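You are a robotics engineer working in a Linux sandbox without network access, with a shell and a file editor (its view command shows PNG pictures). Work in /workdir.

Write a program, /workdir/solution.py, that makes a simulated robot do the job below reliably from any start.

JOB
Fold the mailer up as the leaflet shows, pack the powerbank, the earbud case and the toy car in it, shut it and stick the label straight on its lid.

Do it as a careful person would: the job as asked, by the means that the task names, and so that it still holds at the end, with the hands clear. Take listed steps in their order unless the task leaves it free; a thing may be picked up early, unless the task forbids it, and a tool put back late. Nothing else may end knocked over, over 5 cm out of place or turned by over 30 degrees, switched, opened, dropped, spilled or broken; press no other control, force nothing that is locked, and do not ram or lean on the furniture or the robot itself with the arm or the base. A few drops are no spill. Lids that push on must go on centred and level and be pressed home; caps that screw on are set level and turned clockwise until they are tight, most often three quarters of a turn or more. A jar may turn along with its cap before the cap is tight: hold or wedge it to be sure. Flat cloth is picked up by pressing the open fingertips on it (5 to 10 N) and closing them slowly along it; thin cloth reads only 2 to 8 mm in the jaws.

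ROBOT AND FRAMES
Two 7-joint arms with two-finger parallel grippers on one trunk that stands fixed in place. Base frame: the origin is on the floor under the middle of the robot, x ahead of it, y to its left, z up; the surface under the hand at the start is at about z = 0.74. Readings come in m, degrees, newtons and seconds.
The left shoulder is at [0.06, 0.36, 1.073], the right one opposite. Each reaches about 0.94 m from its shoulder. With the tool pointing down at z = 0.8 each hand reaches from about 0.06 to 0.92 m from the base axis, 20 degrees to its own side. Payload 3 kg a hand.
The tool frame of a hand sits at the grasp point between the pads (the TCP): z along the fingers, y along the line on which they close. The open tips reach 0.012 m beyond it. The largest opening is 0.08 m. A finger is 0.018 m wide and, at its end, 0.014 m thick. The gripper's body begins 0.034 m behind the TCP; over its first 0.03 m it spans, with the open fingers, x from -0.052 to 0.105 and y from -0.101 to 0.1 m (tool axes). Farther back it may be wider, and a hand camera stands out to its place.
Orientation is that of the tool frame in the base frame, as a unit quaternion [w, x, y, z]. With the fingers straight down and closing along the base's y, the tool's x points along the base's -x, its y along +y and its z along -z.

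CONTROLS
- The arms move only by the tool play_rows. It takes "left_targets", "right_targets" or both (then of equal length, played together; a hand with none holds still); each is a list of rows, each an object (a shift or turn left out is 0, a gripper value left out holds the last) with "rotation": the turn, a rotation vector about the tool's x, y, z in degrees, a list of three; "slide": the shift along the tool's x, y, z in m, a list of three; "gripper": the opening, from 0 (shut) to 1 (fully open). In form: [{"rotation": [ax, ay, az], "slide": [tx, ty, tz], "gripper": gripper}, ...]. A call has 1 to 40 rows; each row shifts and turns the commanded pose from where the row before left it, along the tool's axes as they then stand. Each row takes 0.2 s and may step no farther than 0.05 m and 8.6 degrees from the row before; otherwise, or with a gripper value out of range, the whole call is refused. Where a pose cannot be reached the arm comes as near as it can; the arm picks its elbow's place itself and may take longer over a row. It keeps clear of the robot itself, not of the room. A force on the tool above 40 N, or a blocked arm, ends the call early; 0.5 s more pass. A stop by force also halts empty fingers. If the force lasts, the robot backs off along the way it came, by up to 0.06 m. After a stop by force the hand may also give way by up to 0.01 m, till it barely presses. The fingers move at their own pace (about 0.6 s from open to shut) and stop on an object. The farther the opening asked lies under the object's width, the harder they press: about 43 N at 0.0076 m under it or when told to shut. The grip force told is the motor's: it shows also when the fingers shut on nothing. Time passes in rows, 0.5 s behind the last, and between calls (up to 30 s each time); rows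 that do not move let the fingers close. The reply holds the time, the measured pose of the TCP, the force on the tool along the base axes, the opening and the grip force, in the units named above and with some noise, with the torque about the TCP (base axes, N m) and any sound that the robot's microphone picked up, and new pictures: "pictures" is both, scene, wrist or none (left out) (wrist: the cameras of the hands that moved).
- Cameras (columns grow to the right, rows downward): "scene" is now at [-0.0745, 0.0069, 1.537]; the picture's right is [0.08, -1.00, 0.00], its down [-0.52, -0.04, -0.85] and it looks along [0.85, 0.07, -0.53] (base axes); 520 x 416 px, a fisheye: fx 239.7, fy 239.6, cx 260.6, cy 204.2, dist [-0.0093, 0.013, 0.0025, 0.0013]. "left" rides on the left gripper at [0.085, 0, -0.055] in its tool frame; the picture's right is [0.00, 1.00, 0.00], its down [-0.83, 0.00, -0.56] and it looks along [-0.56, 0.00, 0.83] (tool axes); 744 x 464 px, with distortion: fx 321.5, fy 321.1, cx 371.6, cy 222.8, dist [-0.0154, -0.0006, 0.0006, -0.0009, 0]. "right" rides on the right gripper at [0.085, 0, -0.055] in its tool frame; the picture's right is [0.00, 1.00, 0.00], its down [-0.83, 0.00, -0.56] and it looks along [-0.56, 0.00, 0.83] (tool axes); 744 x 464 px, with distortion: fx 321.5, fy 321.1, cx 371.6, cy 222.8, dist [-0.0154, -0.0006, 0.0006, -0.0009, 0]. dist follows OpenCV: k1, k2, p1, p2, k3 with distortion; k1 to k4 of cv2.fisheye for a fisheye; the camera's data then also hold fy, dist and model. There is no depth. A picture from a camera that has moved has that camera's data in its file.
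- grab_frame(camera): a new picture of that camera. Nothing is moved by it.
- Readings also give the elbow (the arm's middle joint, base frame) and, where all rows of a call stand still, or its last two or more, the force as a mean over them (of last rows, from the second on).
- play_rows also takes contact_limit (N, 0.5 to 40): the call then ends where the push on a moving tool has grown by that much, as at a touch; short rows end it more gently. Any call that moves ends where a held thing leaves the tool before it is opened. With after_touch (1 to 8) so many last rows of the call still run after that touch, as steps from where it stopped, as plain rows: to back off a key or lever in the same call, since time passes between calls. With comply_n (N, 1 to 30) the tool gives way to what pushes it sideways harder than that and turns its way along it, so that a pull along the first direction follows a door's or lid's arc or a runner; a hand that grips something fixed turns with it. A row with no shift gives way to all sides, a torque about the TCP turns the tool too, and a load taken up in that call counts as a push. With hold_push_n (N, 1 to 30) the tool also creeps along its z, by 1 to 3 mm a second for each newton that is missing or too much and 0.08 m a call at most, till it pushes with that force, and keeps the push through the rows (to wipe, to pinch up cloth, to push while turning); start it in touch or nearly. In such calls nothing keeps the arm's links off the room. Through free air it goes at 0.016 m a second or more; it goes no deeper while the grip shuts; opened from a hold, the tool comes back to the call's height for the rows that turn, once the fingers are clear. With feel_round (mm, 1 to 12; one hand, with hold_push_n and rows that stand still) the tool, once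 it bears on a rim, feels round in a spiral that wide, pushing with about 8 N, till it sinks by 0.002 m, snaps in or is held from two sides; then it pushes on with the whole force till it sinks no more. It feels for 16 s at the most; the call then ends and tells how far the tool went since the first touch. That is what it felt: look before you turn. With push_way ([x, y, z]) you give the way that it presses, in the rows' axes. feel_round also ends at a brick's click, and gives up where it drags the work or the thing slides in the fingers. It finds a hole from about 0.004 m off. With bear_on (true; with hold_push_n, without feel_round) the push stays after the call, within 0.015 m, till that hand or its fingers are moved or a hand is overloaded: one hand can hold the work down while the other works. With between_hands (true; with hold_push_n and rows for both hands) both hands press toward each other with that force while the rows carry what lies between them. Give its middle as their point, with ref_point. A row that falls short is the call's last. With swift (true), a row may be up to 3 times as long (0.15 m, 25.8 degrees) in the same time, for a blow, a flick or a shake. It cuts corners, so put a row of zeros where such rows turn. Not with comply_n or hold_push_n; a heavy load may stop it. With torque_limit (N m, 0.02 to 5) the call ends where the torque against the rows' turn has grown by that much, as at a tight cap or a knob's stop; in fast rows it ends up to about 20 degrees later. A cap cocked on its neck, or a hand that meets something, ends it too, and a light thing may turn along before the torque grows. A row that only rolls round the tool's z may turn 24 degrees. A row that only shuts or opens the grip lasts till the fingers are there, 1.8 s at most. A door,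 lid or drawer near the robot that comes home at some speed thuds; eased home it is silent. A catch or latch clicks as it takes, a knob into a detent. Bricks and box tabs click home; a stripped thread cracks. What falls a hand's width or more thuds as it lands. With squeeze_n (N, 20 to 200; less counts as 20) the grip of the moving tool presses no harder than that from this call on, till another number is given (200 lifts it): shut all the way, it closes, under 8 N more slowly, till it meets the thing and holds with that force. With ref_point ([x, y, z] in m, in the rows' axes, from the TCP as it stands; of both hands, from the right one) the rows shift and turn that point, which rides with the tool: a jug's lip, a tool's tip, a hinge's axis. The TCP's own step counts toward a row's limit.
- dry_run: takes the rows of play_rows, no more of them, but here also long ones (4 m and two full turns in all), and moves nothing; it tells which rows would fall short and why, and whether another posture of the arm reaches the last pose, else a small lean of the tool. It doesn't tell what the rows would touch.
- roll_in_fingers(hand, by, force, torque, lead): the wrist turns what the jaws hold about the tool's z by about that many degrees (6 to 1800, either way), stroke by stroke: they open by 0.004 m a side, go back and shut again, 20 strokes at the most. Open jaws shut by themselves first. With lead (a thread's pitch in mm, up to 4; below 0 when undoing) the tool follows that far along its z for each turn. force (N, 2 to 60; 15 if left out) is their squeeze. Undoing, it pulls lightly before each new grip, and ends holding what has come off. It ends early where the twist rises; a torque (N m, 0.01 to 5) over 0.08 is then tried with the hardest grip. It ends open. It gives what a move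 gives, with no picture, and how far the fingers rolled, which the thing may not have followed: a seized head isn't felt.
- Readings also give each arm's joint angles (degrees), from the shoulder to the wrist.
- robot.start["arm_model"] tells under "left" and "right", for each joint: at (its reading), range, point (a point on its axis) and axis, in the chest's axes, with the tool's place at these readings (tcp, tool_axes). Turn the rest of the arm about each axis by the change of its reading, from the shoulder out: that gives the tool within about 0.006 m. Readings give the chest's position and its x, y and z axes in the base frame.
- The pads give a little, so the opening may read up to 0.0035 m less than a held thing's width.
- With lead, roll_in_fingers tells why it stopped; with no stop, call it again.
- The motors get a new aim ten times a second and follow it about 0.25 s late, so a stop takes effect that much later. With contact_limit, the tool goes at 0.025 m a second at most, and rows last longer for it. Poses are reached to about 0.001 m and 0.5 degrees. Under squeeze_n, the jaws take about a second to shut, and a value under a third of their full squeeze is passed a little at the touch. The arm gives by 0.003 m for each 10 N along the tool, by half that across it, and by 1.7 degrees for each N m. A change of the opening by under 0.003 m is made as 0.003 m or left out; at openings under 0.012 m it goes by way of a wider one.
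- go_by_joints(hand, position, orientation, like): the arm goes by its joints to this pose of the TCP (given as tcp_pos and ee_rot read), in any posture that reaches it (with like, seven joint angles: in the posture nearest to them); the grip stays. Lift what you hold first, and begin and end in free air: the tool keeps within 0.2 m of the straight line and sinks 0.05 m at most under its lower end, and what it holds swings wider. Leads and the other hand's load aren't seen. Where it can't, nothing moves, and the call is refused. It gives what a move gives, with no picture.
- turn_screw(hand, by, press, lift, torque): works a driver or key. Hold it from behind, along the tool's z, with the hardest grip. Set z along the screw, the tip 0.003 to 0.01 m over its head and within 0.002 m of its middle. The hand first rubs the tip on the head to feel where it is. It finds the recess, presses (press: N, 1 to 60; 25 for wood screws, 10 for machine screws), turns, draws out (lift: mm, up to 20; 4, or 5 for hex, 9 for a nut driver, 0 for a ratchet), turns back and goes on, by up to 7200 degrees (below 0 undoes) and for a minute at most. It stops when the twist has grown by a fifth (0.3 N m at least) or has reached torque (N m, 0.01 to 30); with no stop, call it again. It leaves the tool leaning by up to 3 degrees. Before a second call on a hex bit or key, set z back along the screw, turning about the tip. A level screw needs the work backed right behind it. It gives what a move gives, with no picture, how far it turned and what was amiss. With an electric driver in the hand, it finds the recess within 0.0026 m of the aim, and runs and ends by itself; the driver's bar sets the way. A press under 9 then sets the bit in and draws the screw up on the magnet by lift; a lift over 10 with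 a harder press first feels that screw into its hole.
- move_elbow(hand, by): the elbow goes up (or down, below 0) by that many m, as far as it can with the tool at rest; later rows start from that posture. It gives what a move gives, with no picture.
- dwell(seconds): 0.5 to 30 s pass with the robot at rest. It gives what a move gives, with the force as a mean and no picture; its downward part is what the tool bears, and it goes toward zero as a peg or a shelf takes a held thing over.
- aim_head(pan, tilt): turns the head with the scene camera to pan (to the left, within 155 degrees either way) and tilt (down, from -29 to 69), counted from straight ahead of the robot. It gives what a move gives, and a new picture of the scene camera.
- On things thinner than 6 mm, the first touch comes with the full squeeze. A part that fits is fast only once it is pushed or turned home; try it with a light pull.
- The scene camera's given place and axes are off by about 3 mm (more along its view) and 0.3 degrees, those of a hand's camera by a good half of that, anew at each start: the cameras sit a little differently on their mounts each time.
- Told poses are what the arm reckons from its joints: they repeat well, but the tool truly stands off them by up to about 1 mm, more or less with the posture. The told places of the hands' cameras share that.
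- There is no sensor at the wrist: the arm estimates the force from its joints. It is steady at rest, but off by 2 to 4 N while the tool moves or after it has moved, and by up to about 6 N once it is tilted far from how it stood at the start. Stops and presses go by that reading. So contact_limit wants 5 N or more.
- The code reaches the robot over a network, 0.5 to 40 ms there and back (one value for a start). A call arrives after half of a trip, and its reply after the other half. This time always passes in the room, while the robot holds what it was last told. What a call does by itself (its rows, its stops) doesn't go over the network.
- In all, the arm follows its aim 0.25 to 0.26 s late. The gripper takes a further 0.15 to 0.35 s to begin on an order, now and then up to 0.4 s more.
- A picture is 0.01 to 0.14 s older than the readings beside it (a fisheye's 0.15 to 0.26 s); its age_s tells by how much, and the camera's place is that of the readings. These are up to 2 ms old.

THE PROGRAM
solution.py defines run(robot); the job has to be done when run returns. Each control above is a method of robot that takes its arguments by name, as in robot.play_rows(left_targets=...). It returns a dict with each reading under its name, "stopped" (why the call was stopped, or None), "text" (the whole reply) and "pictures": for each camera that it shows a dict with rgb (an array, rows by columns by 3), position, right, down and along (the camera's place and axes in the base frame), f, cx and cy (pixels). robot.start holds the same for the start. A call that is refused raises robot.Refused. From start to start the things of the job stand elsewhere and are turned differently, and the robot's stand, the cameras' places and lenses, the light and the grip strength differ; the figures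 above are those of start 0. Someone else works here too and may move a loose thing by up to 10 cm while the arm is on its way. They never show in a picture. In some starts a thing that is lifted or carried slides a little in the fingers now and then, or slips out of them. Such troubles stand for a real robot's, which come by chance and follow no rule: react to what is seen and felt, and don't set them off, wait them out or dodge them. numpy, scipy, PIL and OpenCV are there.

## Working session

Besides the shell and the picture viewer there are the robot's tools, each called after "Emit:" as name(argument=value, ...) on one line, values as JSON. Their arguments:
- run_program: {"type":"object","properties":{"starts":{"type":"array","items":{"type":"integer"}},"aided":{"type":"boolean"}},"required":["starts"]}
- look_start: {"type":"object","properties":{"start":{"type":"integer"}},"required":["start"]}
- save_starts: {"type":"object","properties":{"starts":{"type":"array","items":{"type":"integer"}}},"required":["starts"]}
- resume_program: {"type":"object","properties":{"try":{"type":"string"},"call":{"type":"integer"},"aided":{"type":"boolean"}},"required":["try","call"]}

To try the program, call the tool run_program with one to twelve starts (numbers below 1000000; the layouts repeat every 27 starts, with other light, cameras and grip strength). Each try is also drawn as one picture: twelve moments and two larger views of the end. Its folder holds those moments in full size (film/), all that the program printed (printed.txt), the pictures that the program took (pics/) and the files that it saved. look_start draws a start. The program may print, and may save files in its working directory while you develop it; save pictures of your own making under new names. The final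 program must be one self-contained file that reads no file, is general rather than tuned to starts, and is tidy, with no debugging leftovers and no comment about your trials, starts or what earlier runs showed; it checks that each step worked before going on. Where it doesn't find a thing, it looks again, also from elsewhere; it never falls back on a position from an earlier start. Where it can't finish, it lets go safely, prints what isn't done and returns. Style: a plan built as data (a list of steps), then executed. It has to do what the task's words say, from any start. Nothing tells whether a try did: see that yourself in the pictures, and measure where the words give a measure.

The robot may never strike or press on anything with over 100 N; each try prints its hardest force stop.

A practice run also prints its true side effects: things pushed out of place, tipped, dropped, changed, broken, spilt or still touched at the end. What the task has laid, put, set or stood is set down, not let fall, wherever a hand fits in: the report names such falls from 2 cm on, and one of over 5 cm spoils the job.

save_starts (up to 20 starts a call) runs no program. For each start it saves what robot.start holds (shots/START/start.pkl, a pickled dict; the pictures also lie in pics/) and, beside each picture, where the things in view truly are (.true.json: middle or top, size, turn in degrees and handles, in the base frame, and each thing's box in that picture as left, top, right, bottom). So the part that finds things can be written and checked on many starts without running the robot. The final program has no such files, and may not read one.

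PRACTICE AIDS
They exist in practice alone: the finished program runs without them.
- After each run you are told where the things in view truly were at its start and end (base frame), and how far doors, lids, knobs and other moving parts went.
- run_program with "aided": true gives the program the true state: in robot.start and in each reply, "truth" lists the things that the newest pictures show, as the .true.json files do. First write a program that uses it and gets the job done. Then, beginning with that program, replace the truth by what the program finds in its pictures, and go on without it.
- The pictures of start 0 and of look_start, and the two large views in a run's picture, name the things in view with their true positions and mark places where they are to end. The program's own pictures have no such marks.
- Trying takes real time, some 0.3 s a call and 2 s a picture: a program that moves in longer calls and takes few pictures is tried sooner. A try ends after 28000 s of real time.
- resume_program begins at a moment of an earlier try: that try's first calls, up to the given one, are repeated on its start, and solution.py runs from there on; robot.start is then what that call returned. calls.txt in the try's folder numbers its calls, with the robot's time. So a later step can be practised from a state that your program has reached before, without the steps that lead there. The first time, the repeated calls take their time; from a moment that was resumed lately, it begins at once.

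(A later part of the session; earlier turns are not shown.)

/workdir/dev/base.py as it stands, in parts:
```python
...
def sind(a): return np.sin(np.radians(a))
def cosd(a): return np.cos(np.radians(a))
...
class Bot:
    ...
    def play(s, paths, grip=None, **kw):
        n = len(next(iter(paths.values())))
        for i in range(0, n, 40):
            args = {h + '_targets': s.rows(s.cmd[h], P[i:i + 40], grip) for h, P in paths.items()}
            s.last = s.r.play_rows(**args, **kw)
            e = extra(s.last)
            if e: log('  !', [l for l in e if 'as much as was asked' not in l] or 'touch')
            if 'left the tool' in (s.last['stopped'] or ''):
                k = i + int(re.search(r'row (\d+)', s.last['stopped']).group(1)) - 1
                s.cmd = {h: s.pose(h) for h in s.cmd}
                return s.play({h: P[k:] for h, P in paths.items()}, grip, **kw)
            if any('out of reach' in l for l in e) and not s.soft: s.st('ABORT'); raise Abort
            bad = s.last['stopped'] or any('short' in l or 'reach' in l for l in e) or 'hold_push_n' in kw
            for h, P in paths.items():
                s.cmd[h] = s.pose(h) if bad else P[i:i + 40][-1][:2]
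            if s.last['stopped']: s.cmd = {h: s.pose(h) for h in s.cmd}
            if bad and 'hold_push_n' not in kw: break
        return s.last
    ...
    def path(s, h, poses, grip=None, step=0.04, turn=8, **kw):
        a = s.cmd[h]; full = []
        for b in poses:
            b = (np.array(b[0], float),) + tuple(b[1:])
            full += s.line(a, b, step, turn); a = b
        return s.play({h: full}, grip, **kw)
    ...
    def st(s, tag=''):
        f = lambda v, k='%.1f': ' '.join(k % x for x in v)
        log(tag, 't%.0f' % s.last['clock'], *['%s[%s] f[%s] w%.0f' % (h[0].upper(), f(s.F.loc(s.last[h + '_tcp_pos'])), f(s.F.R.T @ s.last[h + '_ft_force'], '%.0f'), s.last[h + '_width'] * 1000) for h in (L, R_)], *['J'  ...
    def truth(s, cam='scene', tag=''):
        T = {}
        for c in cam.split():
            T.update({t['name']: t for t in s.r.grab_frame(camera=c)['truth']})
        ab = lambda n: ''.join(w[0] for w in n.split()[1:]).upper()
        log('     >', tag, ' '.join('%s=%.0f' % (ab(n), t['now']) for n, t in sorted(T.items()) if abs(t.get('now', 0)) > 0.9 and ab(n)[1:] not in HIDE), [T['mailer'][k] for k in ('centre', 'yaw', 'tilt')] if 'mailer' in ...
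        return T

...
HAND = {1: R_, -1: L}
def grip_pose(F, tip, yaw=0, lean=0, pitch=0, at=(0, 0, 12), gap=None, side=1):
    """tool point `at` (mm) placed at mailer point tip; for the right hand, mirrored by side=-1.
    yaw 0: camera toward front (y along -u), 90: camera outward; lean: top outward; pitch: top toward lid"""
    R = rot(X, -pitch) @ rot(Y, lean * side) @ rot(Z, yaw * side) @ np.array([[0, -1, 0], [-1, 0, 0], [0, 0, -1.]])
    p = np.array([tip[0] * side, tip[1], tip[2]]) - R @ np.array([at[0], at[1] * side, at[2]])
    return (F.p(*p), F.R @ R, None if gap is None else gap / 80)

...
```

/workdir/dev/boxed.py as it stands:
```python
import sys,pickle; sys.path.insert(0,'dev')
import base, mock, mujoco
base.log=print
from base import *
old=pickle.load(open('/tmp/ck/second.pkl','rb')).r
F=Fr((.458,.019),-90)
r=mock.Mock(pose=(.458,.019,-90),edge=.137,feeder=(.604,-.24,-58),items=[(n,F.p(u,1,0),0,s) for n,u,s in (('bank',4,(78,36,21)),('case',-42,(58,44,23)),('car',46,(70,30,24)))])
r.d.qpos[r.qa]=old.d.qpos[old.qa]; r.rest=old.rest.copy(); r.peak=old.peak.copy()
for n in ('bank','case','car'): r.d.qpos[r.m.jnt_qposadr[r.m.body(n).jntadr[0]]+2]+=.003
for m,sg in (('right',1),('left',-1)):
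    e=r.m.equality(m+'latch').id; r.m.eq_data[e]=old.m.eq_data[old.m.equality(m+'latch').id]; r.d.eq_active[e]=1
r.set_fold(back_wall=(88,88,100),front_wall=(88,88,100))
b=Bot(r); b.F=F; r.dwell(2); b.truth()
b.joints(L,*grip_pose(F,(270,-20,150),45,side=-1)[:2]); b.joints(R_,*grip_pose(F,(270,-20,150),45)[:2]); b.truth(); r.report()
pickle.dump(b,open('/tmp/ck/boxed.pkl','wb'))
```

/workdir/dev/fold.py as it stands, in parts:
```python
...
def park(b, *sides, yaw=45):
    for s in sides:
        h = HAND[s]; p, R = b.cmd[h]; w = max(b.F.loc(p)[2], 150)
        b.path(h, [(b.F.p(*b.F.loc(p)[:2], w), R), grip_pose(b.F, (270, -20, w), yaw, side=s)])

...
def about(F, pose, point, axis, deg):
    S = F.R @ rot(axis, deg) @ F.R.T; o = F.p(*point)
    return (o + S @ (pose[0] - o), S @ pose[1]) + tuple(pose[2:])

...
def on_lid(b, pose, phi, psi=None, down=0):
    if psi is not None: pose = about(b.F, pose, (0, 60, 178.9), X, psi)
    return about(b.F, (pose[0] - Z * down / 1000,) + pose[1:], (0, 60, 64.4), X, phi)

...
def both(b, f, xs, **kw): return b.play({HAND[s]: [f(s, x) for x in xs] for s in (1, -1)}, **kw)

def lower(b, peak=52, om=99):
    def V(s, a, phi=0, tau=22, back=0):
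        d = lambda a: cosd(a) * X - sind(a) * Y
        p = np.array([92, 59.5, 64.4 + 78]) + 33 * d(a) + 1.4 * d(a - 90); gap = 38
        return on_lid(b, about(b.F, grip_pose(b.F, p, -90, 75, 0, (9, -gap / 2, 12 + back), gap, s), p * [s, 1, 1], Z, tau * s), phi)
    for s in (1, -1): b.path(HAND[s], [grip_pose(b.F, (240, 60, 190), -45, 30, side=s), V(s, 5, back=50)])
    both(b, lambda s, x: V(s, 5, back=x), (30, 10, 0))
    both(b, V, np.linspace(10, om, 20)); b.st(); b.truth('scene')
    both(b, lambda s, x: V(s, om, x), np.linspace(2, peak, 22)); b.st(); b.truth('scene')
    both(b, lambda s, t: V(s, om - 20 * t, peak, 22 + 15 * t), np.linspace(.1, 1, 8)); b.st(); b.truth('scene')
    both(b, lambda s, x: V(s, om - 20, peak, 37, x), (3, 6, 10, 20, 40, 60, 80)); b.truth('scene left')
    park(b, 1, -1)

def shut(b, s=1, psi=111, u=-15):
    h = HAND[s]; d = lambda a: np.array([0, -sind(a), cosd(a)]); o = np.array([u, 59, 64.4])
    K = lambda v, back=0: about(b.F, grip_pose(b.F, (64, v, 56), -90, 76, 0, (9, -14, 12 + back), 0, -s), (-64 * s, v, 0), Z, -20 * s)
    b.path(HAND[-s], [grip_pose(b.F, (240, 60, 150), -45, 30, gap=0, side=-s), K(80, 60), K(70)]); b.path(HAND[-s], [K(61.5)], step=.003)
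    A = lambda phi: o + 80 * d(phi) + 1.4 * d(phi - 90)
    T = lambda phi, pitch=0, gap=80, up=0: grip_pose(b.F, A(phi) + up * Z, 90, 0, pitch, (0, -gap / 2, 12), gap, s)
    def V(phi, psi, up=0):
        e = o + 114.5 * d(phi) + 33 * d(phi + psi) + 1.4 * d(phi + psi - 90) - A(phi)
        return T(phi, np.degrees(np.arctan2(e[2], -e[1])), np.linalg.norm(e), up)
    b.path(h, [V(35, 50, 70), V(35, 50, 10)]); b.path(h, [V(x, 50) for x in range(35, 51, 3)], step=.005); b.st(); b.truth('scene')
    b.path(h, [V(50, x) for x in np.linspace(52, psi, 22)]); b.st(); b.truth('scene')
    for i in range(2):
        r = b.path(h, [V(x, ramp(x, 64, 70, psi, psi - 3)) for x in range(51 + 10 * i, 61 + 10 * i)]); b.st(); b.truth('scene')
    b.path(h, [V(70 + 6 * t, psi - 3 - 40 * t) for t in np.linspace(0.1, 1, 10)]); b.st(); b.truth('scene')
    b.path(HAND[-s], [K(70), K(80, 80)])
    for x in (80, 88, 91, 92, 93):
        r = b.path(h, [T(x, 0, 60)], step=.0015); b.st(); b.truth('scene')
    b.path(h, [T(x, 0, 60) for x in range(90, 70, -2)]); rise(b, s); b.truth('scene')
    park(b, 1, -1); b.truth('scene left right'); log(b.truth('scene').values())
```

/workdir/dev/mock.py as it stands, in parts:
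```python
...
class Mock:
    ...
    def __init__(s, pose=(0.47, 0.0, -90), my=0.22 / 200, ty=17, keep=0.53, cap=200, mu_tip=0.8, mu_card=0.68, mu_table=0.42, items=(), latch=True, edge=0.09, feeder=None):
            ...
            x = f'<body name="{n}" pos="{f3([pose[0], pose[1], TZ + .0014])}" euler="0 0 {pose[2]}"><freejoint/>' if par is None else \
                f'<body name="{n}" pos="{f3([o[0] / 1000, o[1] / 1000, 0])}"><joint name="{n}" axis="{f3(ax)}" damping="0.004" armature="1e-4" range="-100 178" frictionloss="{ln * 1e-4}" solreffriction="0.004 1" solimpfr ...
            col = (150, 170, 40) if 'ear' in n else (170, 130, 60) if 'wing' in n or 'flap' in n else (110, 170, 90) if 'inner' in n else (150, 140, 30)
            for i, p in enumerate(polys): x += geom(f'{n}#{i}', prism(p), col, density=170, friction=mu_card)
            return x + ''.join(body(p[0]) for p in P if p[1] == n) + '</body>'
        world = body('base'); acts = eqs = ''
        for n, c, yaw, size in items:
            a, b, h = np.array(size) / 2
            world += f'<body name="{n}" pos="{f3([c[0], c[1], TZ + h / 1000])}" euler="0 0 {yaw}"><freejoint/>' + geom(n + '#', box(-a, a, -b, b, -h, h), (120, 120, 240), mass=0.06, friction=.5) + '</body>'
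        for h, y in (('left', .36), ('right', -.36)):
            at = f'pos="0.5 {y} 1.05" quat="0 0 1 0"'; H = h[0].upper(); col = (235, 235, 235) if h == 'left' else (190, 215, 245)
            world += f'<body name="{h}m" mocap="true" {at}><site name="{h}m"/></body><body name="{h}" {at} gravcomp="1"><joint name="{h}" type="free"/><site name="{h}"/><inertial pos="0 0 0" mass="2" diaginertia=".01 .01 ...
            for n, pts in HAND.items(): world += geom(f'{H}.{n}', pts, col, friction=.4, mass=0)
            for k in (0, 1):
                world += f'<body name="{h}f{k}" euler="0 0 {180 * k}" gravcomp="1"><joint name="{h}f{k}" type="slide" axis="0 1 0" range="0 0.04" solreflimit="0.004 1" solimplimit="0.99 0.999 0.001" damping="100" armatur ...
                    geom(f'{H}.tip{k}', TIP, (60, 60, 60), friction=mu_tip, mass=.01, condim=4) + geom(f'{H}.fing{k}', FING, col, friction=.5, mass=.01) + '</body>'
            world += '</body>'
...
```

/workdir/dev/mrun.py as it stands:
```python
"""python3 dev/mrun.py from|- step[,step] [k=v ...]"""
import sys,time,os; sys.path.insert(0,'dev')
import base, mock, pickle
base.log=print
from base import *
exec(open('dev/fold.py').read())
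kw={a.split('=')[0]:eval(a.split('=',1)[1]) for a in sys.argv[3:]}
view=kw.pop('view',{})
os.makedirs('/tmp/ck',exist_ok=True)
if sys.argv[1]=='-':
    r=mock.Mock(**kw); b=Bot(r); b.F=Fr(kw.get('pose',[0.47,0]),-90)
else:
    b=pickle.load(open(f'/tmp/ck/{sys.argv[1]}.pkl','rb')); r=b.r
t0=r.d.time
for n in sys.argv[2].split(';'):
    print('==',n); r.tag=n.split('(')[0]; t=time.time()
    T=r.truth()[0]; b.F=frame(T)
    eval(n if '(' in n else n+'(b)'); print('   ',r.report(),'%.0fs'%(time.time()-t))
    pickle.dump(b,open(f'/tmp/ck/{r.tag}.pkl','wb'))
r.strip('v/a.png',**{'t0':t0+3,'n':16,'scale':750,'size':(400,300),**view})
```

Emit:
resume_program(try="038_start25", call=330, aided=true)

```text
start 25: the program ran to its end; ended at 620 s after 103 calls; force stops 13, the hardest at 67 N; side effects: none; picture: runs/043_start25/film.png
truly, at the start (base frame, m): mailer middle [0.426, 0.036, 0.741], turned -91.0 degrees; powerbank middle [0.518, 0.45, 0.75], turned 143.0 degrees; mailer inside top [0.43, 0.036, 0.743], turned -91.0 degrees; earbud case middle [0.543, 0.284, 0.751], turned 46.0 degrees; toy car middle [0.377, 0.463, 0.752], turned 3.0 degrees; label middle [0.57, -0.261, 0.815], turned -58.0 degrees; mailer lid middle [0.605, 0.033, 0.741], turned to -0.0 degrees (shut 90.0, open 0.0); mailer back wall middle [0.516, 0.035, 0.741], turned to -0.0 degrees (shut 90.0, open 0.0); mailer right lid wing middle [0.604, -0.082, 0.741], turned to 0.0 degrees (shut 90.0, open 0.0); mailer right back ear middle [0.513, -0.092, 0.741], turned to 0.0 degrees (shut 90.0, open 0.0); mailer tuck flap middle [0.691, 0.032, 0.741], turned to -0.0 degrees (shut 90.0, open 0.0); mailer left lid wing middle [0.608, 0.148, 0.741], turned to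 0.0 degrees (shut 90.0, open 0.0); mailer left back ear middle [0.517, 0.161, 0.741], turned to 0.0 degrees (shut 90.0, open 0.0); mailer right outer wall middle [0.424, -0.099, 0.741], turned to -0.0 degrees (shut 90.0, open 0.0); mailer right wall top middle [0.423, -0.134, 0.741], turned to 0.0 degrees (shut 90.0, open 0.0); label feeder middle [0.604, -0.24, 0.777], turned -58.0 degrees
truly, at the end (base frame, m): mailer middle [0.373, 0.122, 0.741], turned -80.0 degrees; powerbank middle [0.379, 0.124, 0.753], turned -172.0 degrees; mailer inside top [0.377, 0.123, 0.743], turned -80.0 degrees; earbud case middle [0.368, 0.181, 0.754], turned 11.0 degrees; toy car middle [0.382, 0.08, 0.755], turned 9.0 degrees; label middle [0.57, -0.261, 0.815], turned -58.0 degrees; mailer left lid wing middle [0.392, 0.232, 0.862], turned to 55.9 degrees (shut 90.0, open 0.0); mailer left wall top middle [0.356, 0.221, 0.805], turned to 81.7 degrees (shut 90.0, open 0.0); mailer left outer wall middle [0.355, 0.224, 0.773], turned to 89.6 degrees (shut 90.0, open 0.0); mailer left back ear middle [0.388, 0.226, 0.771], turned to 89.5 degrees (shut 90.0, open 0.0); mailer left inner wall middle [0.357, 0.217, 0.774], turned to 97.6 degrees (shut 90.0, open 0.0); mailer tuck flap middle [0.406, 0.128, 0.938], turned to 46.0 degrees (shut 90.0, open 0.0); mailer lid middle [0.428, 0.131, 0.862], turned to 0.2 degrees (shut 90.0, open 0.0); mailer back wall middle [0.43, 0.132, 0.773], turned to 91.2 degrees (shut 90.0, open 0.0); mailer front wall middle [0.314, 0.112, 0.773], turned to 89.5 degrees (shut 90.0, open 0.0); mailer right lid wing middle [0.428, 0.023, 0.862], turned to 49.6 degrees (shut 90.0, open 0.0)
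truly, parts that move: mailer lid turns from 90 (shut) to 0 (open) degrees: -0 at the start, -1.4 to 8.4 on the way, 0.2 at the end; mailer back wall turns from 90 (shut) to 0 (open) degrees: -0 at the start, -0 to 91.2 on the way, 91.2 at the end; mailer right lid wing turns from 90 (shut) to 0 (open) degrees: 0 at the start, -0.2 to 99.4 on the way, 49.6 at the end; mailer right back ear turns from 90 (shut) to 0 (open) degrees: 0 at the start, 0 to 89.7 on the way, 89.5 at the end; mailer tuck flap turns from 90 (shut) to 0 (open) degrees: -0 at the start, -0 to 92.3 on the way, 46 at the end; mailer left lid wing turns from 90 (shut) to 0 (open) degrees: 0 at the start, 0 to 99 on the way, 55.9 at the end; mailer left back ear turns from 90 (shut) to 0 (open) degrees: 0 at the start, 0 to 90 on the way, 89.5 at the end; mailer right outer wall turns from 90 (shut) to 0 (open) degrees: -0 at the start, -0 to 90.1 on the way, 89.6 at the end
```

```bash
cd /workdir && ./last 120
```

```text
/workdir/runs/043_start25
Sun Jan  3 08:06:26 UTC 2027
== flap1 488.0
     >   [[0.458, 0.019, 0.741], -90.0, 0]
 t495 L[-269.8 -19.9 296.1] f[1 -1 -1] w36 R[78.1 60.9 220.1] f[1 2 2] w3 Jl[-9 -28 19 151 11 56 -43] Jr[26 17 -13 134 1
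 t500 L[-269.8 -20.0 296.2] f[1 -2 -0] w36 R[77.9 1.3 169.6] f[1 -1 6] w3 Jl[-9 -28 19 151 11 56 -43] Jr[29 21 -14 144 1
     >  BW=91 FW=89 L=8 TF=92 [[0.46, 0.019, 0.741], -90.0, 0]
     >  BW=91 FW=89 L=2 TF=46 [[0.459, 0.018, 0.741], -90.0, 0]
== grab_side(b,-1) 505.0
     >  BW=91 FW=89 L=2 TF=46 [[0.459, 0.018, 0.741], -90.0, 0]
== wing(b,1) 510.5
     >  BW=91 FW=89 L=1 TF=46 [[0.459, 0.018, 0.742], -90.0, 0]
 t520 L[-100.9 -41.2 54.4] f[-1 -1 -0] w10 R[99.9 47.8 137.0] f[4 2 2] w45 Jl[-15 24 40 146 -79 20 97] Jr[20 23 -7 134 9
     >  FW=89 RLW=99 [[0.46, 0.019, 0.742], -90.0, 0]
     >  BW=90 FW=89 RLW=49 [[0.46, 0.019, 0.742], -90.0, 0]
== drop_side(b,-1) 522.9
     >  BW=90 FW=89 RLW=49 [[0.46, 0.019, 0.742], -90.0, 0]
== grab_side(b,1) 526.4
     >  RLW=49 [[0.459, 0.019, 0.741], -90.0, 0]
== wing(b,-1) 534.7
     >  BW=90 FW=89 RLW=49 [[0.46, 0.019, 0.741], -90.0, 0]
 t545 L[-100.0 46.1 135.2] f[-1 1 -0] w44 R[100.4 -40.9 56.4] f[3 -1 -0] w10 Jl[-34 30 43 136 81 56 24] Jr[41 19 -8 147 
     >  FW=89 LLW=99 RLW=49 [[0.46, 0.018, 0.742], -91.0, 0]
     >  BW=90 FW=90 LLW=50 RLW=49 [[0.46, 0.018, 0.742], -90.0, 0]
== drop_side(b,1) 547.4
     >  BW=90 FW=90 LLW=50 RLW=49 [[0.46, 0.019, 0.742], -90.0, 0]
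== lower 550.5
     >  LLW=50 RLW=49 [[0.46, 0.019, 0.741], -90.0, 0]
 t564 L[-95.5 49.4 135.5] f[-4 -0 2] w38 R[95.3 51.0 137.7] f[2 2 1] w38 Jl[-30 38 40 124 54 66 35] Jr[18 31 -7 120 76 8
     >  LLW=96 RLW=98 TF=46 [[0.46, 0.019, 0.741], -90.0, 0]
 t569 L[-96.6 -3.6 99.7] f[-1 -1 5] w37 R[95.5 -2.4 101.7] f[3 1 1] w38 Jl[-38 31 53 143 81 39 -33] Jr[25 20 -5 140 99 6
     >  LLW=98 L=4 RLW=97 [[0.405, 0.019, 0.741], -89.0, 0]
 t571 L[-101.6 -2.6 100.3] f[0 -0 0] w38 R[100.5 -1.6 102.5] f[0 1 1] w38 Jl[-32 25 49 142 65 37 -18] Jr[28 18 -6 138 83
     >  LLW=67 L=2 RLW=67 [[0.401, 0.019, 0.741], -89.0, 0]
     >  LLW=56 L=2 RLW=55 [[0.401, 0.019, 0.741], -89.0, 0]
== shut 579.1
     >  LLW=56 RLW=55 [[0.401, 0.019, 0.741], -89.0, 0]
  ! ['stopped in row 8 (right hand): the force on the tool passed its limit at 45 N (the readings are from after the sto
  ! ['stopped in row 6 (right hand): the force on the tool passed its limit at 48 N (the readings are from after the sto
 t589 L[-93.7 84.9 47.8] f[-7 -1 2] w0 R[45.7 9.4 217.9] f[5 -1 2] w62 Jl[-32 51 40 124 51 56 29] Jr[37 8 2 125 16 67 -5
     >  BW=90 LLW=56 L=-1 RLW=50 TF=51 [[0.395, 0.05, 0.75], -92.0, 5]
  ! ['stopped in row 2 (right hand): the force on the tool passed its limit at 51 N (the readings are from after the sto
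 t590 L[-99.6 87.1 48.0] f[-6 -1 1] w0 R[42.6 7.8 211.7] f[6 -1 3] w62 Jl[-32 51 40 124 50 57 29] Jr[37 8 2 126 16 65 -5
     >  BW=90 LLW=56 L=-1 RLW=47 TF=53 [[0.395, 0.058, 0.748], -93.0, 3]
  ! ['stopped in row 3 (right hand): the force on the tool passed its limit at 67 N (the readings are from after the sto
 t591 L[-112.0 92.3 48.7] f[-8 -1 6] w0 R[35.0 0.2 192.7] f[6 -2 4] w40 Jl[-32 51 39 123 48 59 30] Jr[40 5 4 133 8 50 -4
     >  BW=90 LLW=56 RLW=43 TF=54 [[0.39, 0.081, 0.742], -98.0, 1]
  ! ['stopped in row 3 (right hand): the force on the tool passed its limit at 47 N (the readings are from after the sto
 t592 L[-116.6 94.2 48.8] f[-5 -2 2] w0 R[31.4 -0.7 186.0] f[5 -2 3] w40 Jl[-33 50 38 123 48 59 30] Jr[41 4 4 137 2 42 -
     >  BW=90 LLW=56 RLW=44 TF=55 [[0.392, 0.086, 0.741], -98.0, 0]
  ! ['stopped in row 3 (right hand): the force on the tool passed its limit at 49 N (the readings are from after the sto
 t593 L[-119.6 95.9 49.3] f[-6 -3 3] w0 R[27.4 -3.6 181.0] f[5 -1 3] w44 Jl[-33 50 38 122 48 60 30] Jr[43 3 4 141 -8 34 
     >  BW=90 LLW=56 RLW=44 TF=53 [[0.394, 0.089, 0.741], -98.0, 0]
  ! ['stopped in row 3 (left hand): the force on the tool passed its limit at 48 N (the readings are from after the stop
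  ! ['stopped in row 15 (right hand): the force on the tool passed its limit at 42 N (the readings are from after the st
 t597 L[-113.2 99.5 50.4] f[-2 0 1] w0 R[31.0 -7.7 179.0] f[3 -1 4] w60 Jl[-32 50 38 122 48 60 30] Jr[43 2 4 143 -10 32 
     >  BW=90 LLW=56 RLW=47 TF=46 [[0.395, 0.084, 0.741], -99.0, 0]
  ! ['stopped in row 13 (right hand): the force on the tool passed its limit at 40 N (the readings are from after the st
 t600 L[-116.3 100.8 51.0] f[-2 1 1] w0 R[26.9 -11.5 177.4] f[3 -2 4] w60 Jl[-32 50 38 121 48 60 31] Jr[43 2 4 144 -12 2
     >  BW=90 LLW=56 RLW=48 TF=47 [[0.395, 0.089, 0.741], -99.0, 0]
  ! ['stopped in row 14 (right hand): the force on the tool passed its limit at 42 N (the readings are from after the st
 t604 L[-119.2 101.9 51.0] f[-2 0 3] w0 R[22.7 -14.6 174.6] f[3 -1 5] w60 Jl[-32 50 38 121 47 61 31] Jr[44 2 4 145 -15 2
     >  BW=90 LLW=56 RLW=49 TF=47 [[0.396, 0.092, 0.741], -99.0, 0]
  ! ['stopped in row 13 (right hand): the force on the tool passed its limit at 42 N (the readings are from after the st
 t607 L[-121.8 102.6 51.8] f[-4 1 2] w0 R[18.7 -18.6 172.8] f[2 -1 6] w60 Jl[-32 50 37 121 47 61 31] Jr[44 2 4 145 -17 2
     >  BW=90 LLW=56 L=1 RLW=50 TF=46 [[0.396, 0.096, 0.741], -100.0, 0]
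  ! ['stopped in row 14 (right hand): the force on the tool passed its limit at 42 N (the readings are from after the st
 t610 L[-124.1 103.7 51.8] f[-4 -1 3] w0 R[15.2 -21.8 170.4] f[2 -2 6] w60 Jl[-32 50 37 120 46 62 31] Jr[45 2 4 146 -21 
     >  BW=90 LLW=56 RLW=50 TF=47 [[0.396, 0.099, 0.741], -101.0, 0]
  ! ['stopped in row 2 (right hand): the force on the tool passed its limit at 50 N (the readings are from after the sto
     >  BW=90 FW=89 LLW=56 RLW=50 TF=42 [[0.396, 0.102, 0.741], -101.0, 0]
     >  BW=91 FW=90 LLW=56 RLW=50 TF=46 [[0.373, 0.122, 0.741], -80.0, 0]
     >  BW=91 FW=90 LLW=56 RLW=50 TF=46 [[0.373, 0.122, 0.741], -80.0, 0]
dict_values([{'name': 'mailer', 'centre': [0.373, 0.122, 0.741], 'size': [0.206, 0.118, 0.003], 'yaw': -80.0, 'tilt': 0,
```

```bash
cd /workdir && ls runs/043_start25/film runs/043_start25/pics | head -80; grep -n "" runs/043_start25/calls.txt | sed -n 365,400p | cut -c1-120; grep " t5" runs/043_start25/log.txt | cut -c1-200 | head -8
```

```text
runs/043_start25/film:
00_485s.png
01_505s.png
02_520s.png
03_526s.png
04_547s.png
05_564s.png
06_573s.png
07_590s.png
08_593s.png
09_604s.png
10_613s.png
11_620s.png

runs/043_start25/pics:
385_scene.json
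385_scene.png
386_left.json
386_left.png
387_right.json
387_right.png
392_scene.json
392_scene.png
396_scene.json
396_scene.png
397_scene.json
397_scene.png
398_left.json
398_left.png
399_right.json
399_right.png
403_scene.json
403_scene.png
404_left.json
404_left.png
405_right.json
405_right.png
408_scene.json
408_scene.png
410_scene.json
410_scene.png
411_scene.json
411_scene.png
412_left.json
412_left.png
413_right.json
413_right.png
416_scene.json
416_scene.png
417_left.json
417_left.png
418_right.json
418_right.png
422_scene.json
422_scene.png
423_left.json
423_left.png
424_right.json
424_right.png
427_scene.json
427_scene.png
429_scene.json
429_scene.png
430_scene.json
430_scene.png
431_left.json
431_left.png
432_right.json
432_right.png
435_scene.json
435_scene.png
436_left.json
436_left.png
437_right.json
437_right.png
442_scene.json
442_scene.png
444_scene.json
444_scene.png
446_scene.json
365:365 531.5 s play_rows
366:366 533.6 s play_rows
367:367 534.7 s play_rows
368:368 534.8 s grab_frame
369:369 534.8 s grab_frame
370:370 534.8 s grab_frame
371:371 538.8 s play_rows
372:372 544.6 s play_rows
373:373 544.6 s grab_frame
374:374 547.4 s play_rows
375:375 547.4 s grab_frame
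376:376 547.4 s grab_frame
377:377 547.5 s grab_frame
378:378 547.5 s grab_frame
379:379 548.6 s play_rows
380:380 550.5 s play_rows
381:381 550.5 s grab_frame
382:382 550.5 s grab_frame
383:383 550.6 s grab_frame
384:384 554.1 s play_rows
385:385 557.8 s play_rows
386:386 559.0 s play_rows
387:387 563.5 s play_rows
388:388 563.5 s grab_frame
389:389 569.1 s play_rows
390:390 569.1 s grab_frame
391:391 571.2 s play_rows
392:392 571.3 s grab_frame
393:393 573.2 s play_rows
394:394 573.2 s grab_frame
395:395 573.3 s grab_frame
396:396 576.2 s play_rows
397:397 579.1 s play_rows
398:398 579.1 s grab_frame
399:399 579.2 s grab_frame
400:400 579.2 s grab_frame
 t500 L[-269.8 -20.0 296.2] f[1 -2 -0] w36 R[77.9 1.3 169.6] f[1 -1 6] w3 Jl[-9 -28 19 151 11 56 -43] Jr[29 21 -14 144 113 90 -86]
 t520 L[-100.9 -41.2 54.4] f[-1 -1 -0] w10 R[99.9 47.8 137.0] f[4 2 2] w45 Jl[-15 24 40 146 -79 20 97] Jr[20 23 -7 134 98 73 23]
 t545 L[-100.0 46.1 135.2] f[-1 1 -0] w44 R[100.4 -40.9 56.4] f[3 -1 -0] w10 Jl[-34 30 43 136 81 56 24] Jr[41 19 -8 147 -43 6 77]
 t564 L[-95.5 49.4 135.5] f[-4 -0 2] w38 R[95.3 51.0 137.7] f[2 2 1] w38 Jl[-30 38 40 124 54 66 35] Jr[18 31 -7 120 76 84 28]
 t569 L[-96.6 -3.6 99.7] f[-1 -1 5] w37 R[95.5 -2.4 101.7] f[3 1 1] w38 Jl[-38 31 53 143 81 39 -33] Jr[25 20 -5 140 99 60 -33]
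 t571 L[-101.6 -2.6 100.3] f[0 -0 0] w38 R[100.5 -1.6 102.5] f[0 1 1] w38 Jl[-32 25 49 142 65 37 -18] Jr[28 18 -6 138 83 53 -23]
 t589 L[-93.7 84.9 47.8] f[-7 -1 2] w0 R[45.7 9.4 217.9] f[5 -1 2] w62 Jl[-32 51 40 124 51 56 29] Jr[37 8 2 125 16 67 -51]
 t590 L[-99.6 87.1 48.0] f[-6 -1 1] w0 R[42.6 7.8 211.7] f[6 -1 3] w62 Jl[-32 51 40 124 50 57 29] Jr[37 8 2 126 16 65 -50]
```

```bash
cd /workdir && python3 - <<'E'
import cv2,numpy as np
d='runs/043_start25/'
a=[cv2.imread(d+f) for f in ('film/05_564s.png','film/06_573s.png')]
print(a[0].shape)
b=[cv2.resize(cv2.imread(d+f'pics/{n}_scene.png')[170:340,170:390],None,fx=3,fy=3,interpolation=cv2.INTER_CUBIC) for n in (442,444)]
A=np.hstack(a);B=np.hstack(b)
A=cv2.resize(A,(B.shape[1],int(A.shape[0]*B.shape[1]/A.shape[1])))
cv2.imwrite('v/a.png',np.vstack([A,B]))
E
```

```text
(400, 640, 3)
```

View /workdir/v/a.png

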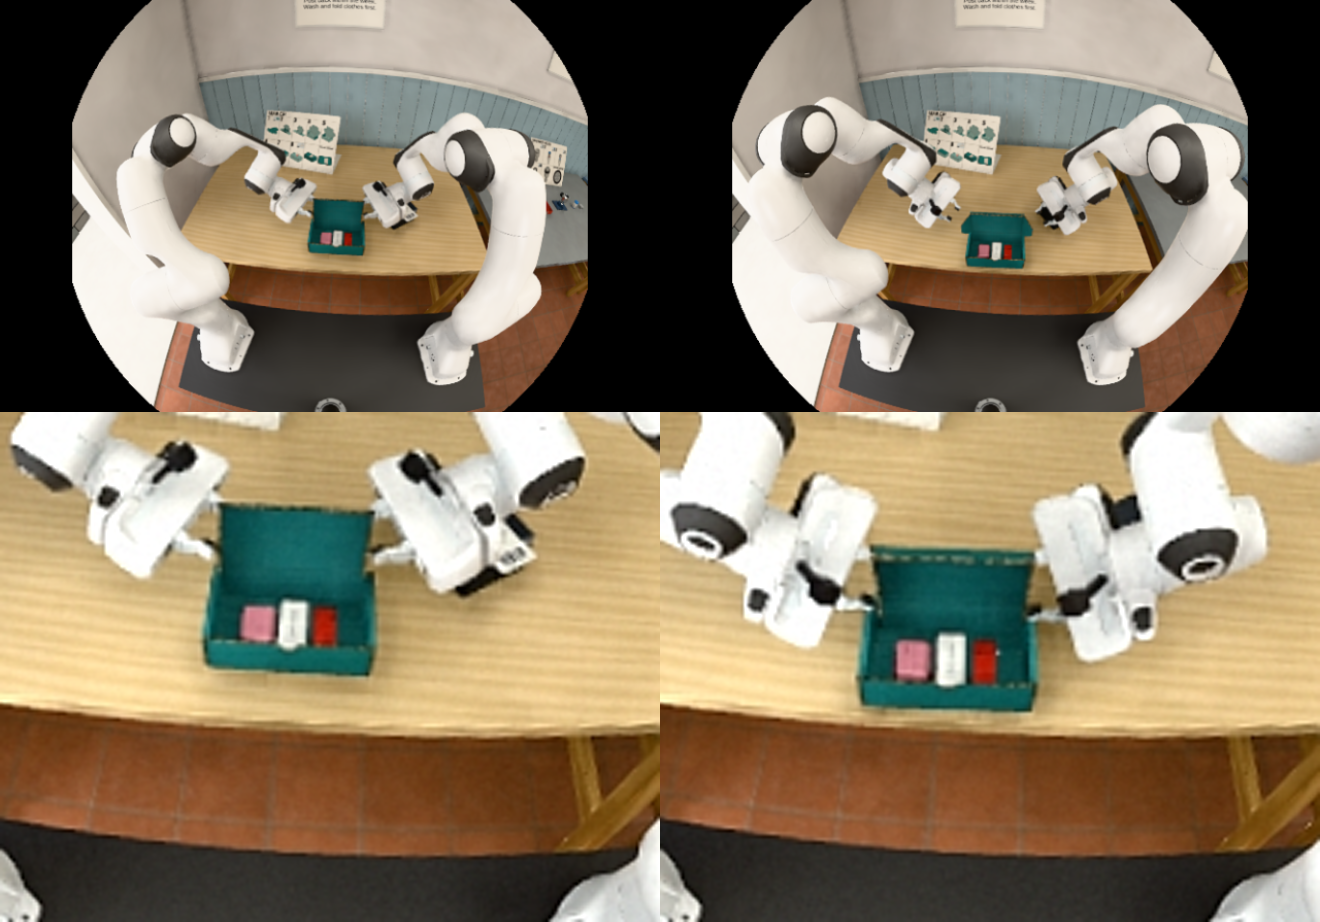

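```bash
cd /workdir
cat >> dev/fold.py <<'E'

def wings(b, lean=45, yaw=90, peak=102, swing=62, up=10, rest=28):
    def P(s, a, phi, gap=0, back=0):
        return on_lid(b, about(b.F, grip_pose(b.F, (92 + 43, 60, 64.4 + 76), yaw, lean, 0, (0, 0, back), gap, s), (92 * s, 60, 0), Z, -a * s), phi)
    for s in (1, -1): b.path(HAND[s], [grip_pose(b.F, (250, 30, 200), yaw * .7, 15, gap=40, side=s), P(s, 0, 0, 40, 60)])
    both(b, lambda s, x: P(s, 0, 0, 40, x), (45, 30, 15, 0)); both(b, lambda s, x: P(s, 0, 0, 0), [0]); b.st()
    both(b, lambda s, x: P(s, 0, x), np.linspace(2, swing, 22)); b.st(); b.truth('scene')
    both(b, lambda s, x: P(s, 0, x), np.linspace(swing, up, 14)); b.st(); b.truth('scene')
    for k in (1, -1):
        h = HAND[k]
        b.path(h, [P(k, x, up) for x in np.linspace(3, peak, 26)]); b.st(); b.truth('scene')
        b.path(h, [P(k, x, up) for x in np.linspace(peak, 48, 10)]); b.st(); b.truth('scene')
    both(b, lambda s, x: P(s, 48, x), np.linspace(up, rest - 3, 6)); both(b, lambda s, x: P(s, 48, rest - 3, 30), [0]); b.st(); b.truth('scene')
    both(b, lambda s, x: P(s, 48, rest - 3, 30, x), (15, 30, 45)); b.truth('scene')
    for s in (1, -1): b.path(HAND[s], [grip_pose(b.F, (260, 0, 200), yaw * .3, 15, gap=40, side=s)])
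E
for a in "45,90" "35,90" "60,-90"; do echo "#### $a"; python3 dev/mrun.py flap1 "wings(b,$a)" "view=dict(n=16,el=25,az=-30)" 2>&1 | cut -c1-420; done
```

```text
#### 45,90
== wings(b,45,90)
 t32 L[-135.0 60.0 140.4] f[-0 0 -0] w3 R[135.0 60.0 140.4] f[-0 0 0] w3
 t37 L[-135.0 -7.0 100.2] f[-0 1 1] w3 R[135.0 -7.0 100.2] f[0 1 1] w3
     >  BW=92 FW=88 L=60 TF=42 [[0.461, 0.0189, 0.7414], -90.0, 0]
 t40 L[-135.0 46.8 139.2] f[-1 1 0] w3 R[135.0 46.8 139.2] f[-1 0 0] w3
     >  BW=91 FW=88 L=9 TF=42 [[0.4602, 0.0189, 0.7414], -90.0, 0]
 t46 L[-135.1 46.9 139.2] f[-1 0 -0] w3 R[83.1 5.2 131.9] f[2 -1 -0] w3
     >  BW=89 FW=88 L=11 RLW=102 TF=41 [[0.4586, 0.0191, 0.7414], -90.1, 0]
 t49 L[-135.0 46.8 139.2] f[-1 -0 -1] w3 R[120.7 15.3 133.7] f[1 -0 -1] w3
     >  BW=89 FW=88 L=11 RLW=48 TF=41 [[0.458, 0.0189, 0.7414], -90.0, 0]
 t54 L[-83.2 5.3 131.8] f[1 -1 -0] w3 R[120.9 15.5 133.6] f[-0 1 -0] w3
     >  BW=88 FW=88 LLW=102 L=12 RLW=48 TF=41 [[0.4573, 0.0186, 0.7414], -89.9, 0]
 t57 L[-120.8 15.3 133.7] f[0 -0 -0] w3 R[120.8 15.3 133.7] f[0 -0 -0] w3
     >  BW=88 FW=88 LLW=48 L=12 RLW=48 TF=41 [[0.4569, 0.0189, 0.7414], -90.0, 0]
 t59 L[-120.8 -1.1 119.8] f[0 0 0] w30 R[120.8 -1.1 119.8] f[0 0 0] w30
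     >  BW=88 FW=88 LLW=48 L=27 RLW=48 TF=40 [[0.4571, 0.0189, 0.7414], -90.0, 0]
     >  BW=88 FW=88 LLW=48 L=27 RLW=48 TF=40 [[0.4571, 0.0189, 0.7414], -90.0, 0]
    R.tip|right lid wing:8.2@31.7-58.5 L.tip|left lid wing:8.7@31.7-58.5 peak {'l': 5, 'r': 5}
    {'lim': (0, 'lJ5=164@36.8'), 'arm': (-0.022, 'wrist-wrist@54.0'), 'err': (71, 'l@64.8')} gap 23 L.body-R.body@54.4 16s
#### 35,90
== wings(b,35,90)
 t32 L[-135.0 60.0 140.4] f[0 0 -0] w3 R[135.0 60.0 140.4] f[0 -0 -0] w3
 t37 L[-135.0 -6.9 100.2] f[0 1 1] w3 R[135.0 -6.9 100.2] f[-0 1 1] w3
     >  BW=92 FW=88 L=60 TF=42 [[0.4609, 0.0189, 0.7414], -90.0, 0]
 t40 L[-135.0 46.8 139.3] f[0 2 2] w3 R[135.0 46.8 139.3] f[-0 -0 1] w3
     >  BW=91 FW=88 L=9 TF=42 [[0.4605, 0.0189, 0.7414], -90.0, 0]
 t46 L[-135.1 47.0 139.2] f[-0 1 -1] w3 R[83.1 5.2 131.9] f[-0 -1 -0] w2
     >  BW=90 FW=88 L=11 RLW=102 TF=35 [[0.4588, 0.0191, 0.7414], -90.1, 0]
 t48 L[-135.0 46.9 139.2] f[0 2 2] w3 R[120.7 15.3 133.7] f[0 -0 -0] w3
     >  BW=89 FW=88 L=11 RLW=48 TF=36 [[0.4582, 0.019, 0.7414], -90.0, 0]
 t54 L[-83.2 5.3 131.8] f[0 -1 -0] w3 R[120.9 15.5 133.6] f[0 1 -1] w3
     >  BW=88 FW=88 LLW=102 L=12 RLW=48 TF=35 [[0.4573, 0.0186, 0.7414], -89.8, 0]
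 t56 L[-120.8 15.4 133.7] f[-0 0 -0] w3 R[120.8 15.3 133.7] f[-0 -0 -0] w3
     >  BW=88 FW=88 LLW=48 L=12 RLW=48 TF=36 [[0.457, 0.0189, 0.7414], -90.0, 0]
 t59 L[-120.8 -1.1 119.8] f[0 0 0] w30 R[120.8 -1.1 119.8] f[0 0 0] w30
     >  BW=88 FW=88 LLW=48 L=27 RLW=48 TF=36 [[0.4571, 0.0189, 0.7414], -90.0, 0]
     >  BW=88 FW=88 LLW=48 L=27 RLW=48 TF=36 [[0.4571, 0.0189, 0.7414], -90.0, 0]
    R.tip|right lid wing:8.1@31.3-58.1 L.tip|left lid wing:8.3@31.3-58.1 R.block|tuck flap:0.7@44.3-45.9 L.block|tuck flap:0.8@53.3-53.9 peak {'l': 6, 'r': 5}
    {'lim': (0, 'lJ5=164@36.0'), 'arm': (-0.032, 'wrist-wrist@54.0'), 'err': (52, 'r@36.8')} gap 23 L.body-R.body@53.6 16s
#### 60,-90
== wings(b,60,-90)
 t34 L[-135.0 60.0 140.4] f[0 0 -0] w3 R[135.0 60.0 140.4] f[0 0 -0] w3
 t39 L[-135.0 -7.0 100.2] f[-0 1 1] w3 R[135.0 -7.0 100.2] f[0 1 1] w3
     >  BW=92 FW=88 L=60 TF=42 [[0.4608, 0.0189, 0.7414], -90.0, 0]
 t42 L[-135.0 46.7 139.2] f[-0 -0 -0] w3 R[135.0 46.8 139.2] f[0 -0 -0] w3
     >  BW=91 FW=88 L=9 TF=41 [[0.46, 0.0189, 0.7414], -90.0, 0]
 t48 L[-135.1 46.9 139.2] f[0 0 0] w3 R[83.1 5.3 131.9] f[-1 -0 -0] w3
     >  BW=89 FW=88 L=11 RLW=102 TF=41 [[0.4584, 0.0191, 0.7414], -90.1, 0]
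 t50 L[-135.0 46.8 139.2] f[1 0 1] w3 R[120.7 15.4 133.7] f[-2 -0 0] w3
     >  BW=89 FW=88 L=11 RLW=48 TF=41 [[0.4578, 0.019, 0.7414], -90.0, 0]
 t56 L[-83.2 5.3 131.8] f[1 -1 -0] w2 R[120.9 15.5 133.6] f[-1 1 -1] w3
     >  BW=88 FW=88 LLW=102 L=12 RLW=48 TF=41 [[0.4572, 0.0187, 0.7414], -89.8, 0]
 t58 L[-120.7 15.3 133.7] f[-0 0 -1] w3 R[120.8 15.3 133.7] f[0 0 -0] w3
     >  BW=88 FW=88 LLW=48 L=12 RLW=48 TF=41 [[0.4568, 0.019, 0.7414], -90.0, 0]
 t61 L[-120.8 -1.1 119.8] f[0 0 0] w30 R[120.8 -1.1 119.8] f[0 0 0] w30
     >  BW=88 FW=88 LLW=48 L=27 RLW=48 TF=40 [[0.4568, 0.019, 0.7414], -90.0, 0]
     >  BW=88 FW=88 LLW=48 L=27 RLW=48 TF=40 [[0.4568, 0.019, 0.7414], -90.0, 0]
    R.tip|right lid wing:7.8@33.3-60.1 L.tip|left lid wing:8.3@33.3-60.1 peak {'l': 4, 'r': 6}
    {'lim': (0, 'lJ2=99@55.2'), 'arm': (0.07, 'body-body@55.2'), 'err': (275, 'l@54.8')} gap 30 L.body-R.body@56.0 15s
```

```bash
cd /workdir && python3 - <<'E'
s=open('dev/fold.py').read()
s=s[:s.index('\ndef wings(')]
i=s.index('def lower('); j=s.index('def shut(')
s=s[:i]+'''def lower(b, peak=50, om=98):
    def V(s, a, phi=0, tau=18, back=0, gap=52):
        d = lambda a: cosd(a) * X - sind(a) * Y
        p = np.array([92, 59.5, 64.4 + 80]) + 36 * d(a) + 1.4 * d(a - 90); o = p * [s, 1, 1]
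        return on_lid(b, about(b.F, about(b.F, grip_pose(b.F, p, -90, 90, 0, (0, -gap / 2, 12 + back), gap, s), o, Z, tau * s), o, X, 53), phi)
    for s in (1, -1): b.path(HAND[s], [grip_pose(b.F, (240, 40, 190), -15, 30, side=s), V(s, 30, back=50, gap=62)])
    both(b, lambda s, x: V(s, 30, back=x, gap=62), (30, 10, 0))
    both(b, lambda s, x: V(s, x, gap=62), np.linspace(34, om, 16)); both(b, V, [om]); b.st(); b.truth('scene')
    both(b, lambda s, x: V(s, om, x), np.linspace(2, peak, 22)); b.st(); b.truth('scene')
    both(b, lambda s, x: V(s, om - x, peak), (3, 6, 9, 12, 16, 20)); b.st(); b.truth('scene')
    both(b, lambda s, x: V(s, om - 20, peak, back=x, gap=75), (0, 3, 6, 10, 20, 40, 60, 80)); b.truth('scene left')
    park(b, 1, -1)

'''+s[j:]
open('dev/fold.py','w').write(s)
s=open('dev/mock.py').read().replace("mass=0.06, friction=.5","mass=0.025, friction=.5")
open('dev/mock.py','w').write(s)
E
python3 dev/boxed.py; python3 dev/mrun.py boxed "flap1;grab_side(b,-1);wing(b,1);drop_side(b,-1);grab_side(b,1);wing(b,-1);drop_side(b,1)" | tail -4;  python3 dev/mrun.py drop_side "lower" "view=dict(n=12,el=25,az=-30,scale=1000)" 2>&1 | cut -c1-420
```

```text
     >  BW=88 FW=88 [[0.458, 0.019, 0.7414], -90.0, 0]
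     >  BW=88 FW=88 [[0.458, 0.019, 0.7414], -90.0, 0]
    {'lim': (17, 'lJ4=157@49.2'), 'arm': (0.128, 'body-body@58.0'), 'err': (0, 'r@60.8')} gap 1000  5s
== drop_side(b,1)
     peak {'l': 0, 'r': 1}
    {'lim': (14, 'rJ4=160@63.0'), 'arm': (0.233, 'body-body@61.0'), 'err': (0, 'r@63.4')} gap 1000  0s
== lower
 t76 L[-93.1 40.8 167.2] f[-4 -0 0] w52 R[93.1 40.8 167.2] f[4 -0 0] w52
     >  BW=91 FW=88 LLW=98 RLW=98 TF=37 [[0.4723, 0.0169, 0.7414], -91.3, 0]
 t81 L[-93.2 -31.3 116.1] f[-5 -1 1] w52 R[93.2 -31.3 116.1] f[5 -1 1] w52
     >  BW=92 FW=88 LLW=98 L=51 RLW=98 TF=41 [[0.4734, 0.0168, 0.7414], -91.3, 0]
 t83 L[-104.1 -30.4 116.6] f[0 0 1] w52 R[104.1 -30.4 116.6] f[-0 0 1] w52
     >  BW=92 FW=88 LLW=88 L=51 RLW=88 TF=41 [[0.4733, 0.0168, 0.7414], -91.3, 0]
     >  BW=92 FW=88 LLW=87 L=44 RLW=87 TF=40 [[0.4733, 0.0168, 0.7414], -91.3, 0]
    R.tip|right lid wing:5.4@71.9-81.5 L.tip|left lid wing:5.4@72.0-81.5 L.tip|tuck flap:2.8@76.2-82.5 R.tip|tuck flap:2.0@76.3-82.5 peak {'l': 6, 'r': 6}
    {'lim': (16, 'rJ4=158@63.6'), 'arm': (0.193, 'body-body@74.8'), 'err': (0, 'r@90.0')} gap 1000  4s
```

View /workdir/v/a.png

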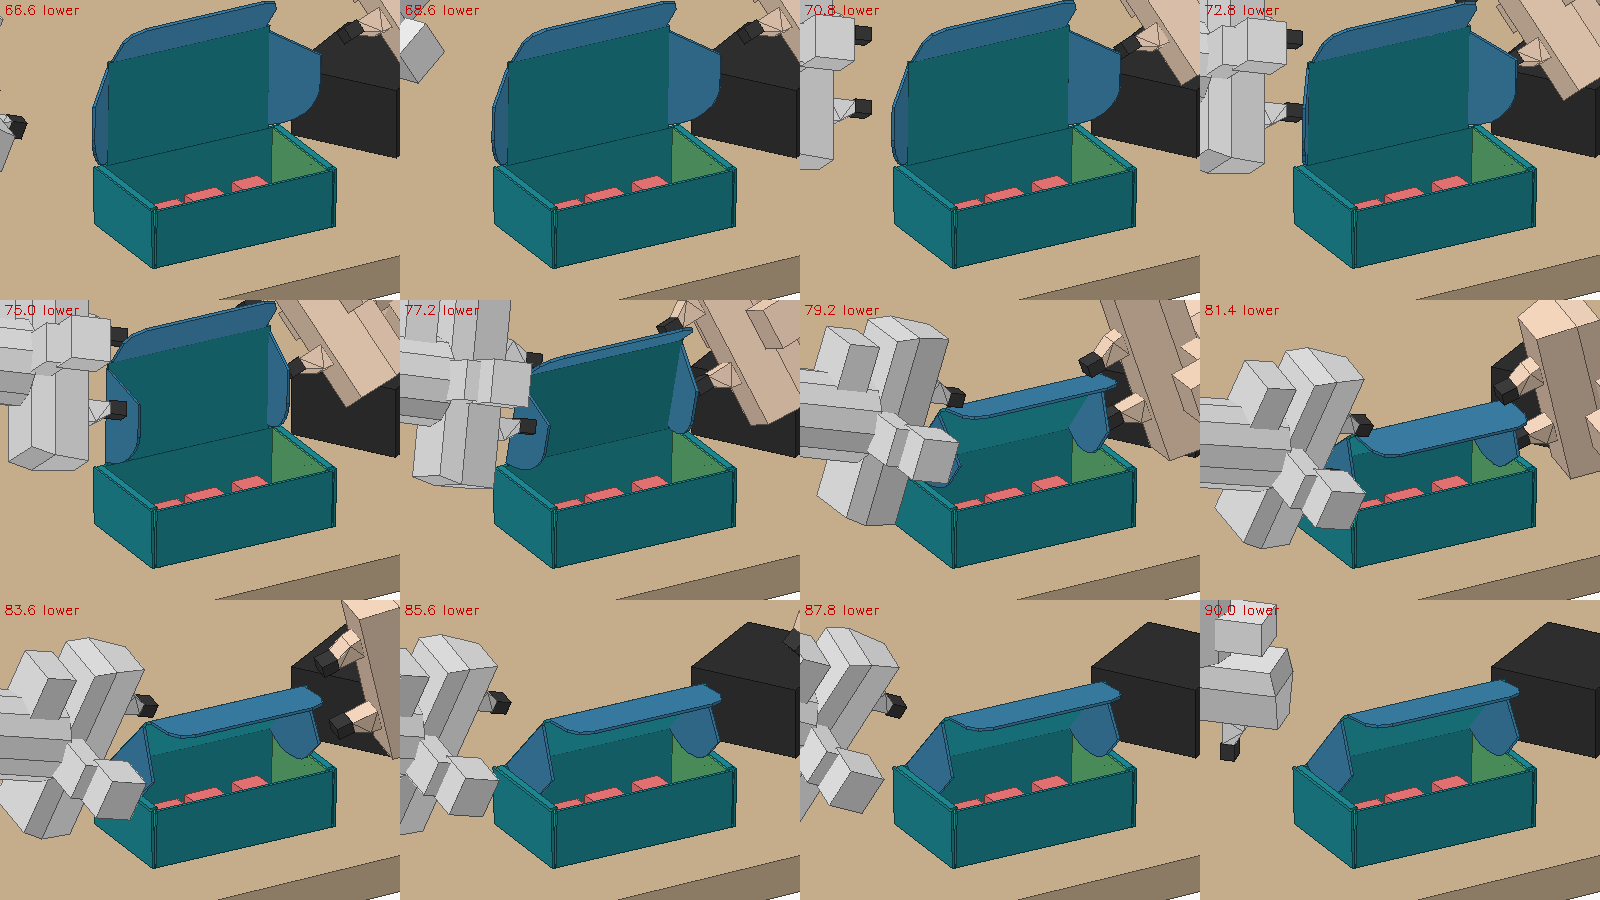

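```bash
cd /workdir && python3 - <<'E'
s=open('dev/base.py').read()
s=s.replace("            if any('out of reach' in l for l in e) and not s.soft:","            if any('out of reach' in l or 'passed its limit' in l for l in e) and not s.soft:")
open('dev/base.py','w').write(s)
E
dev/mk "lower;shut"
```

```text
(no output)
```

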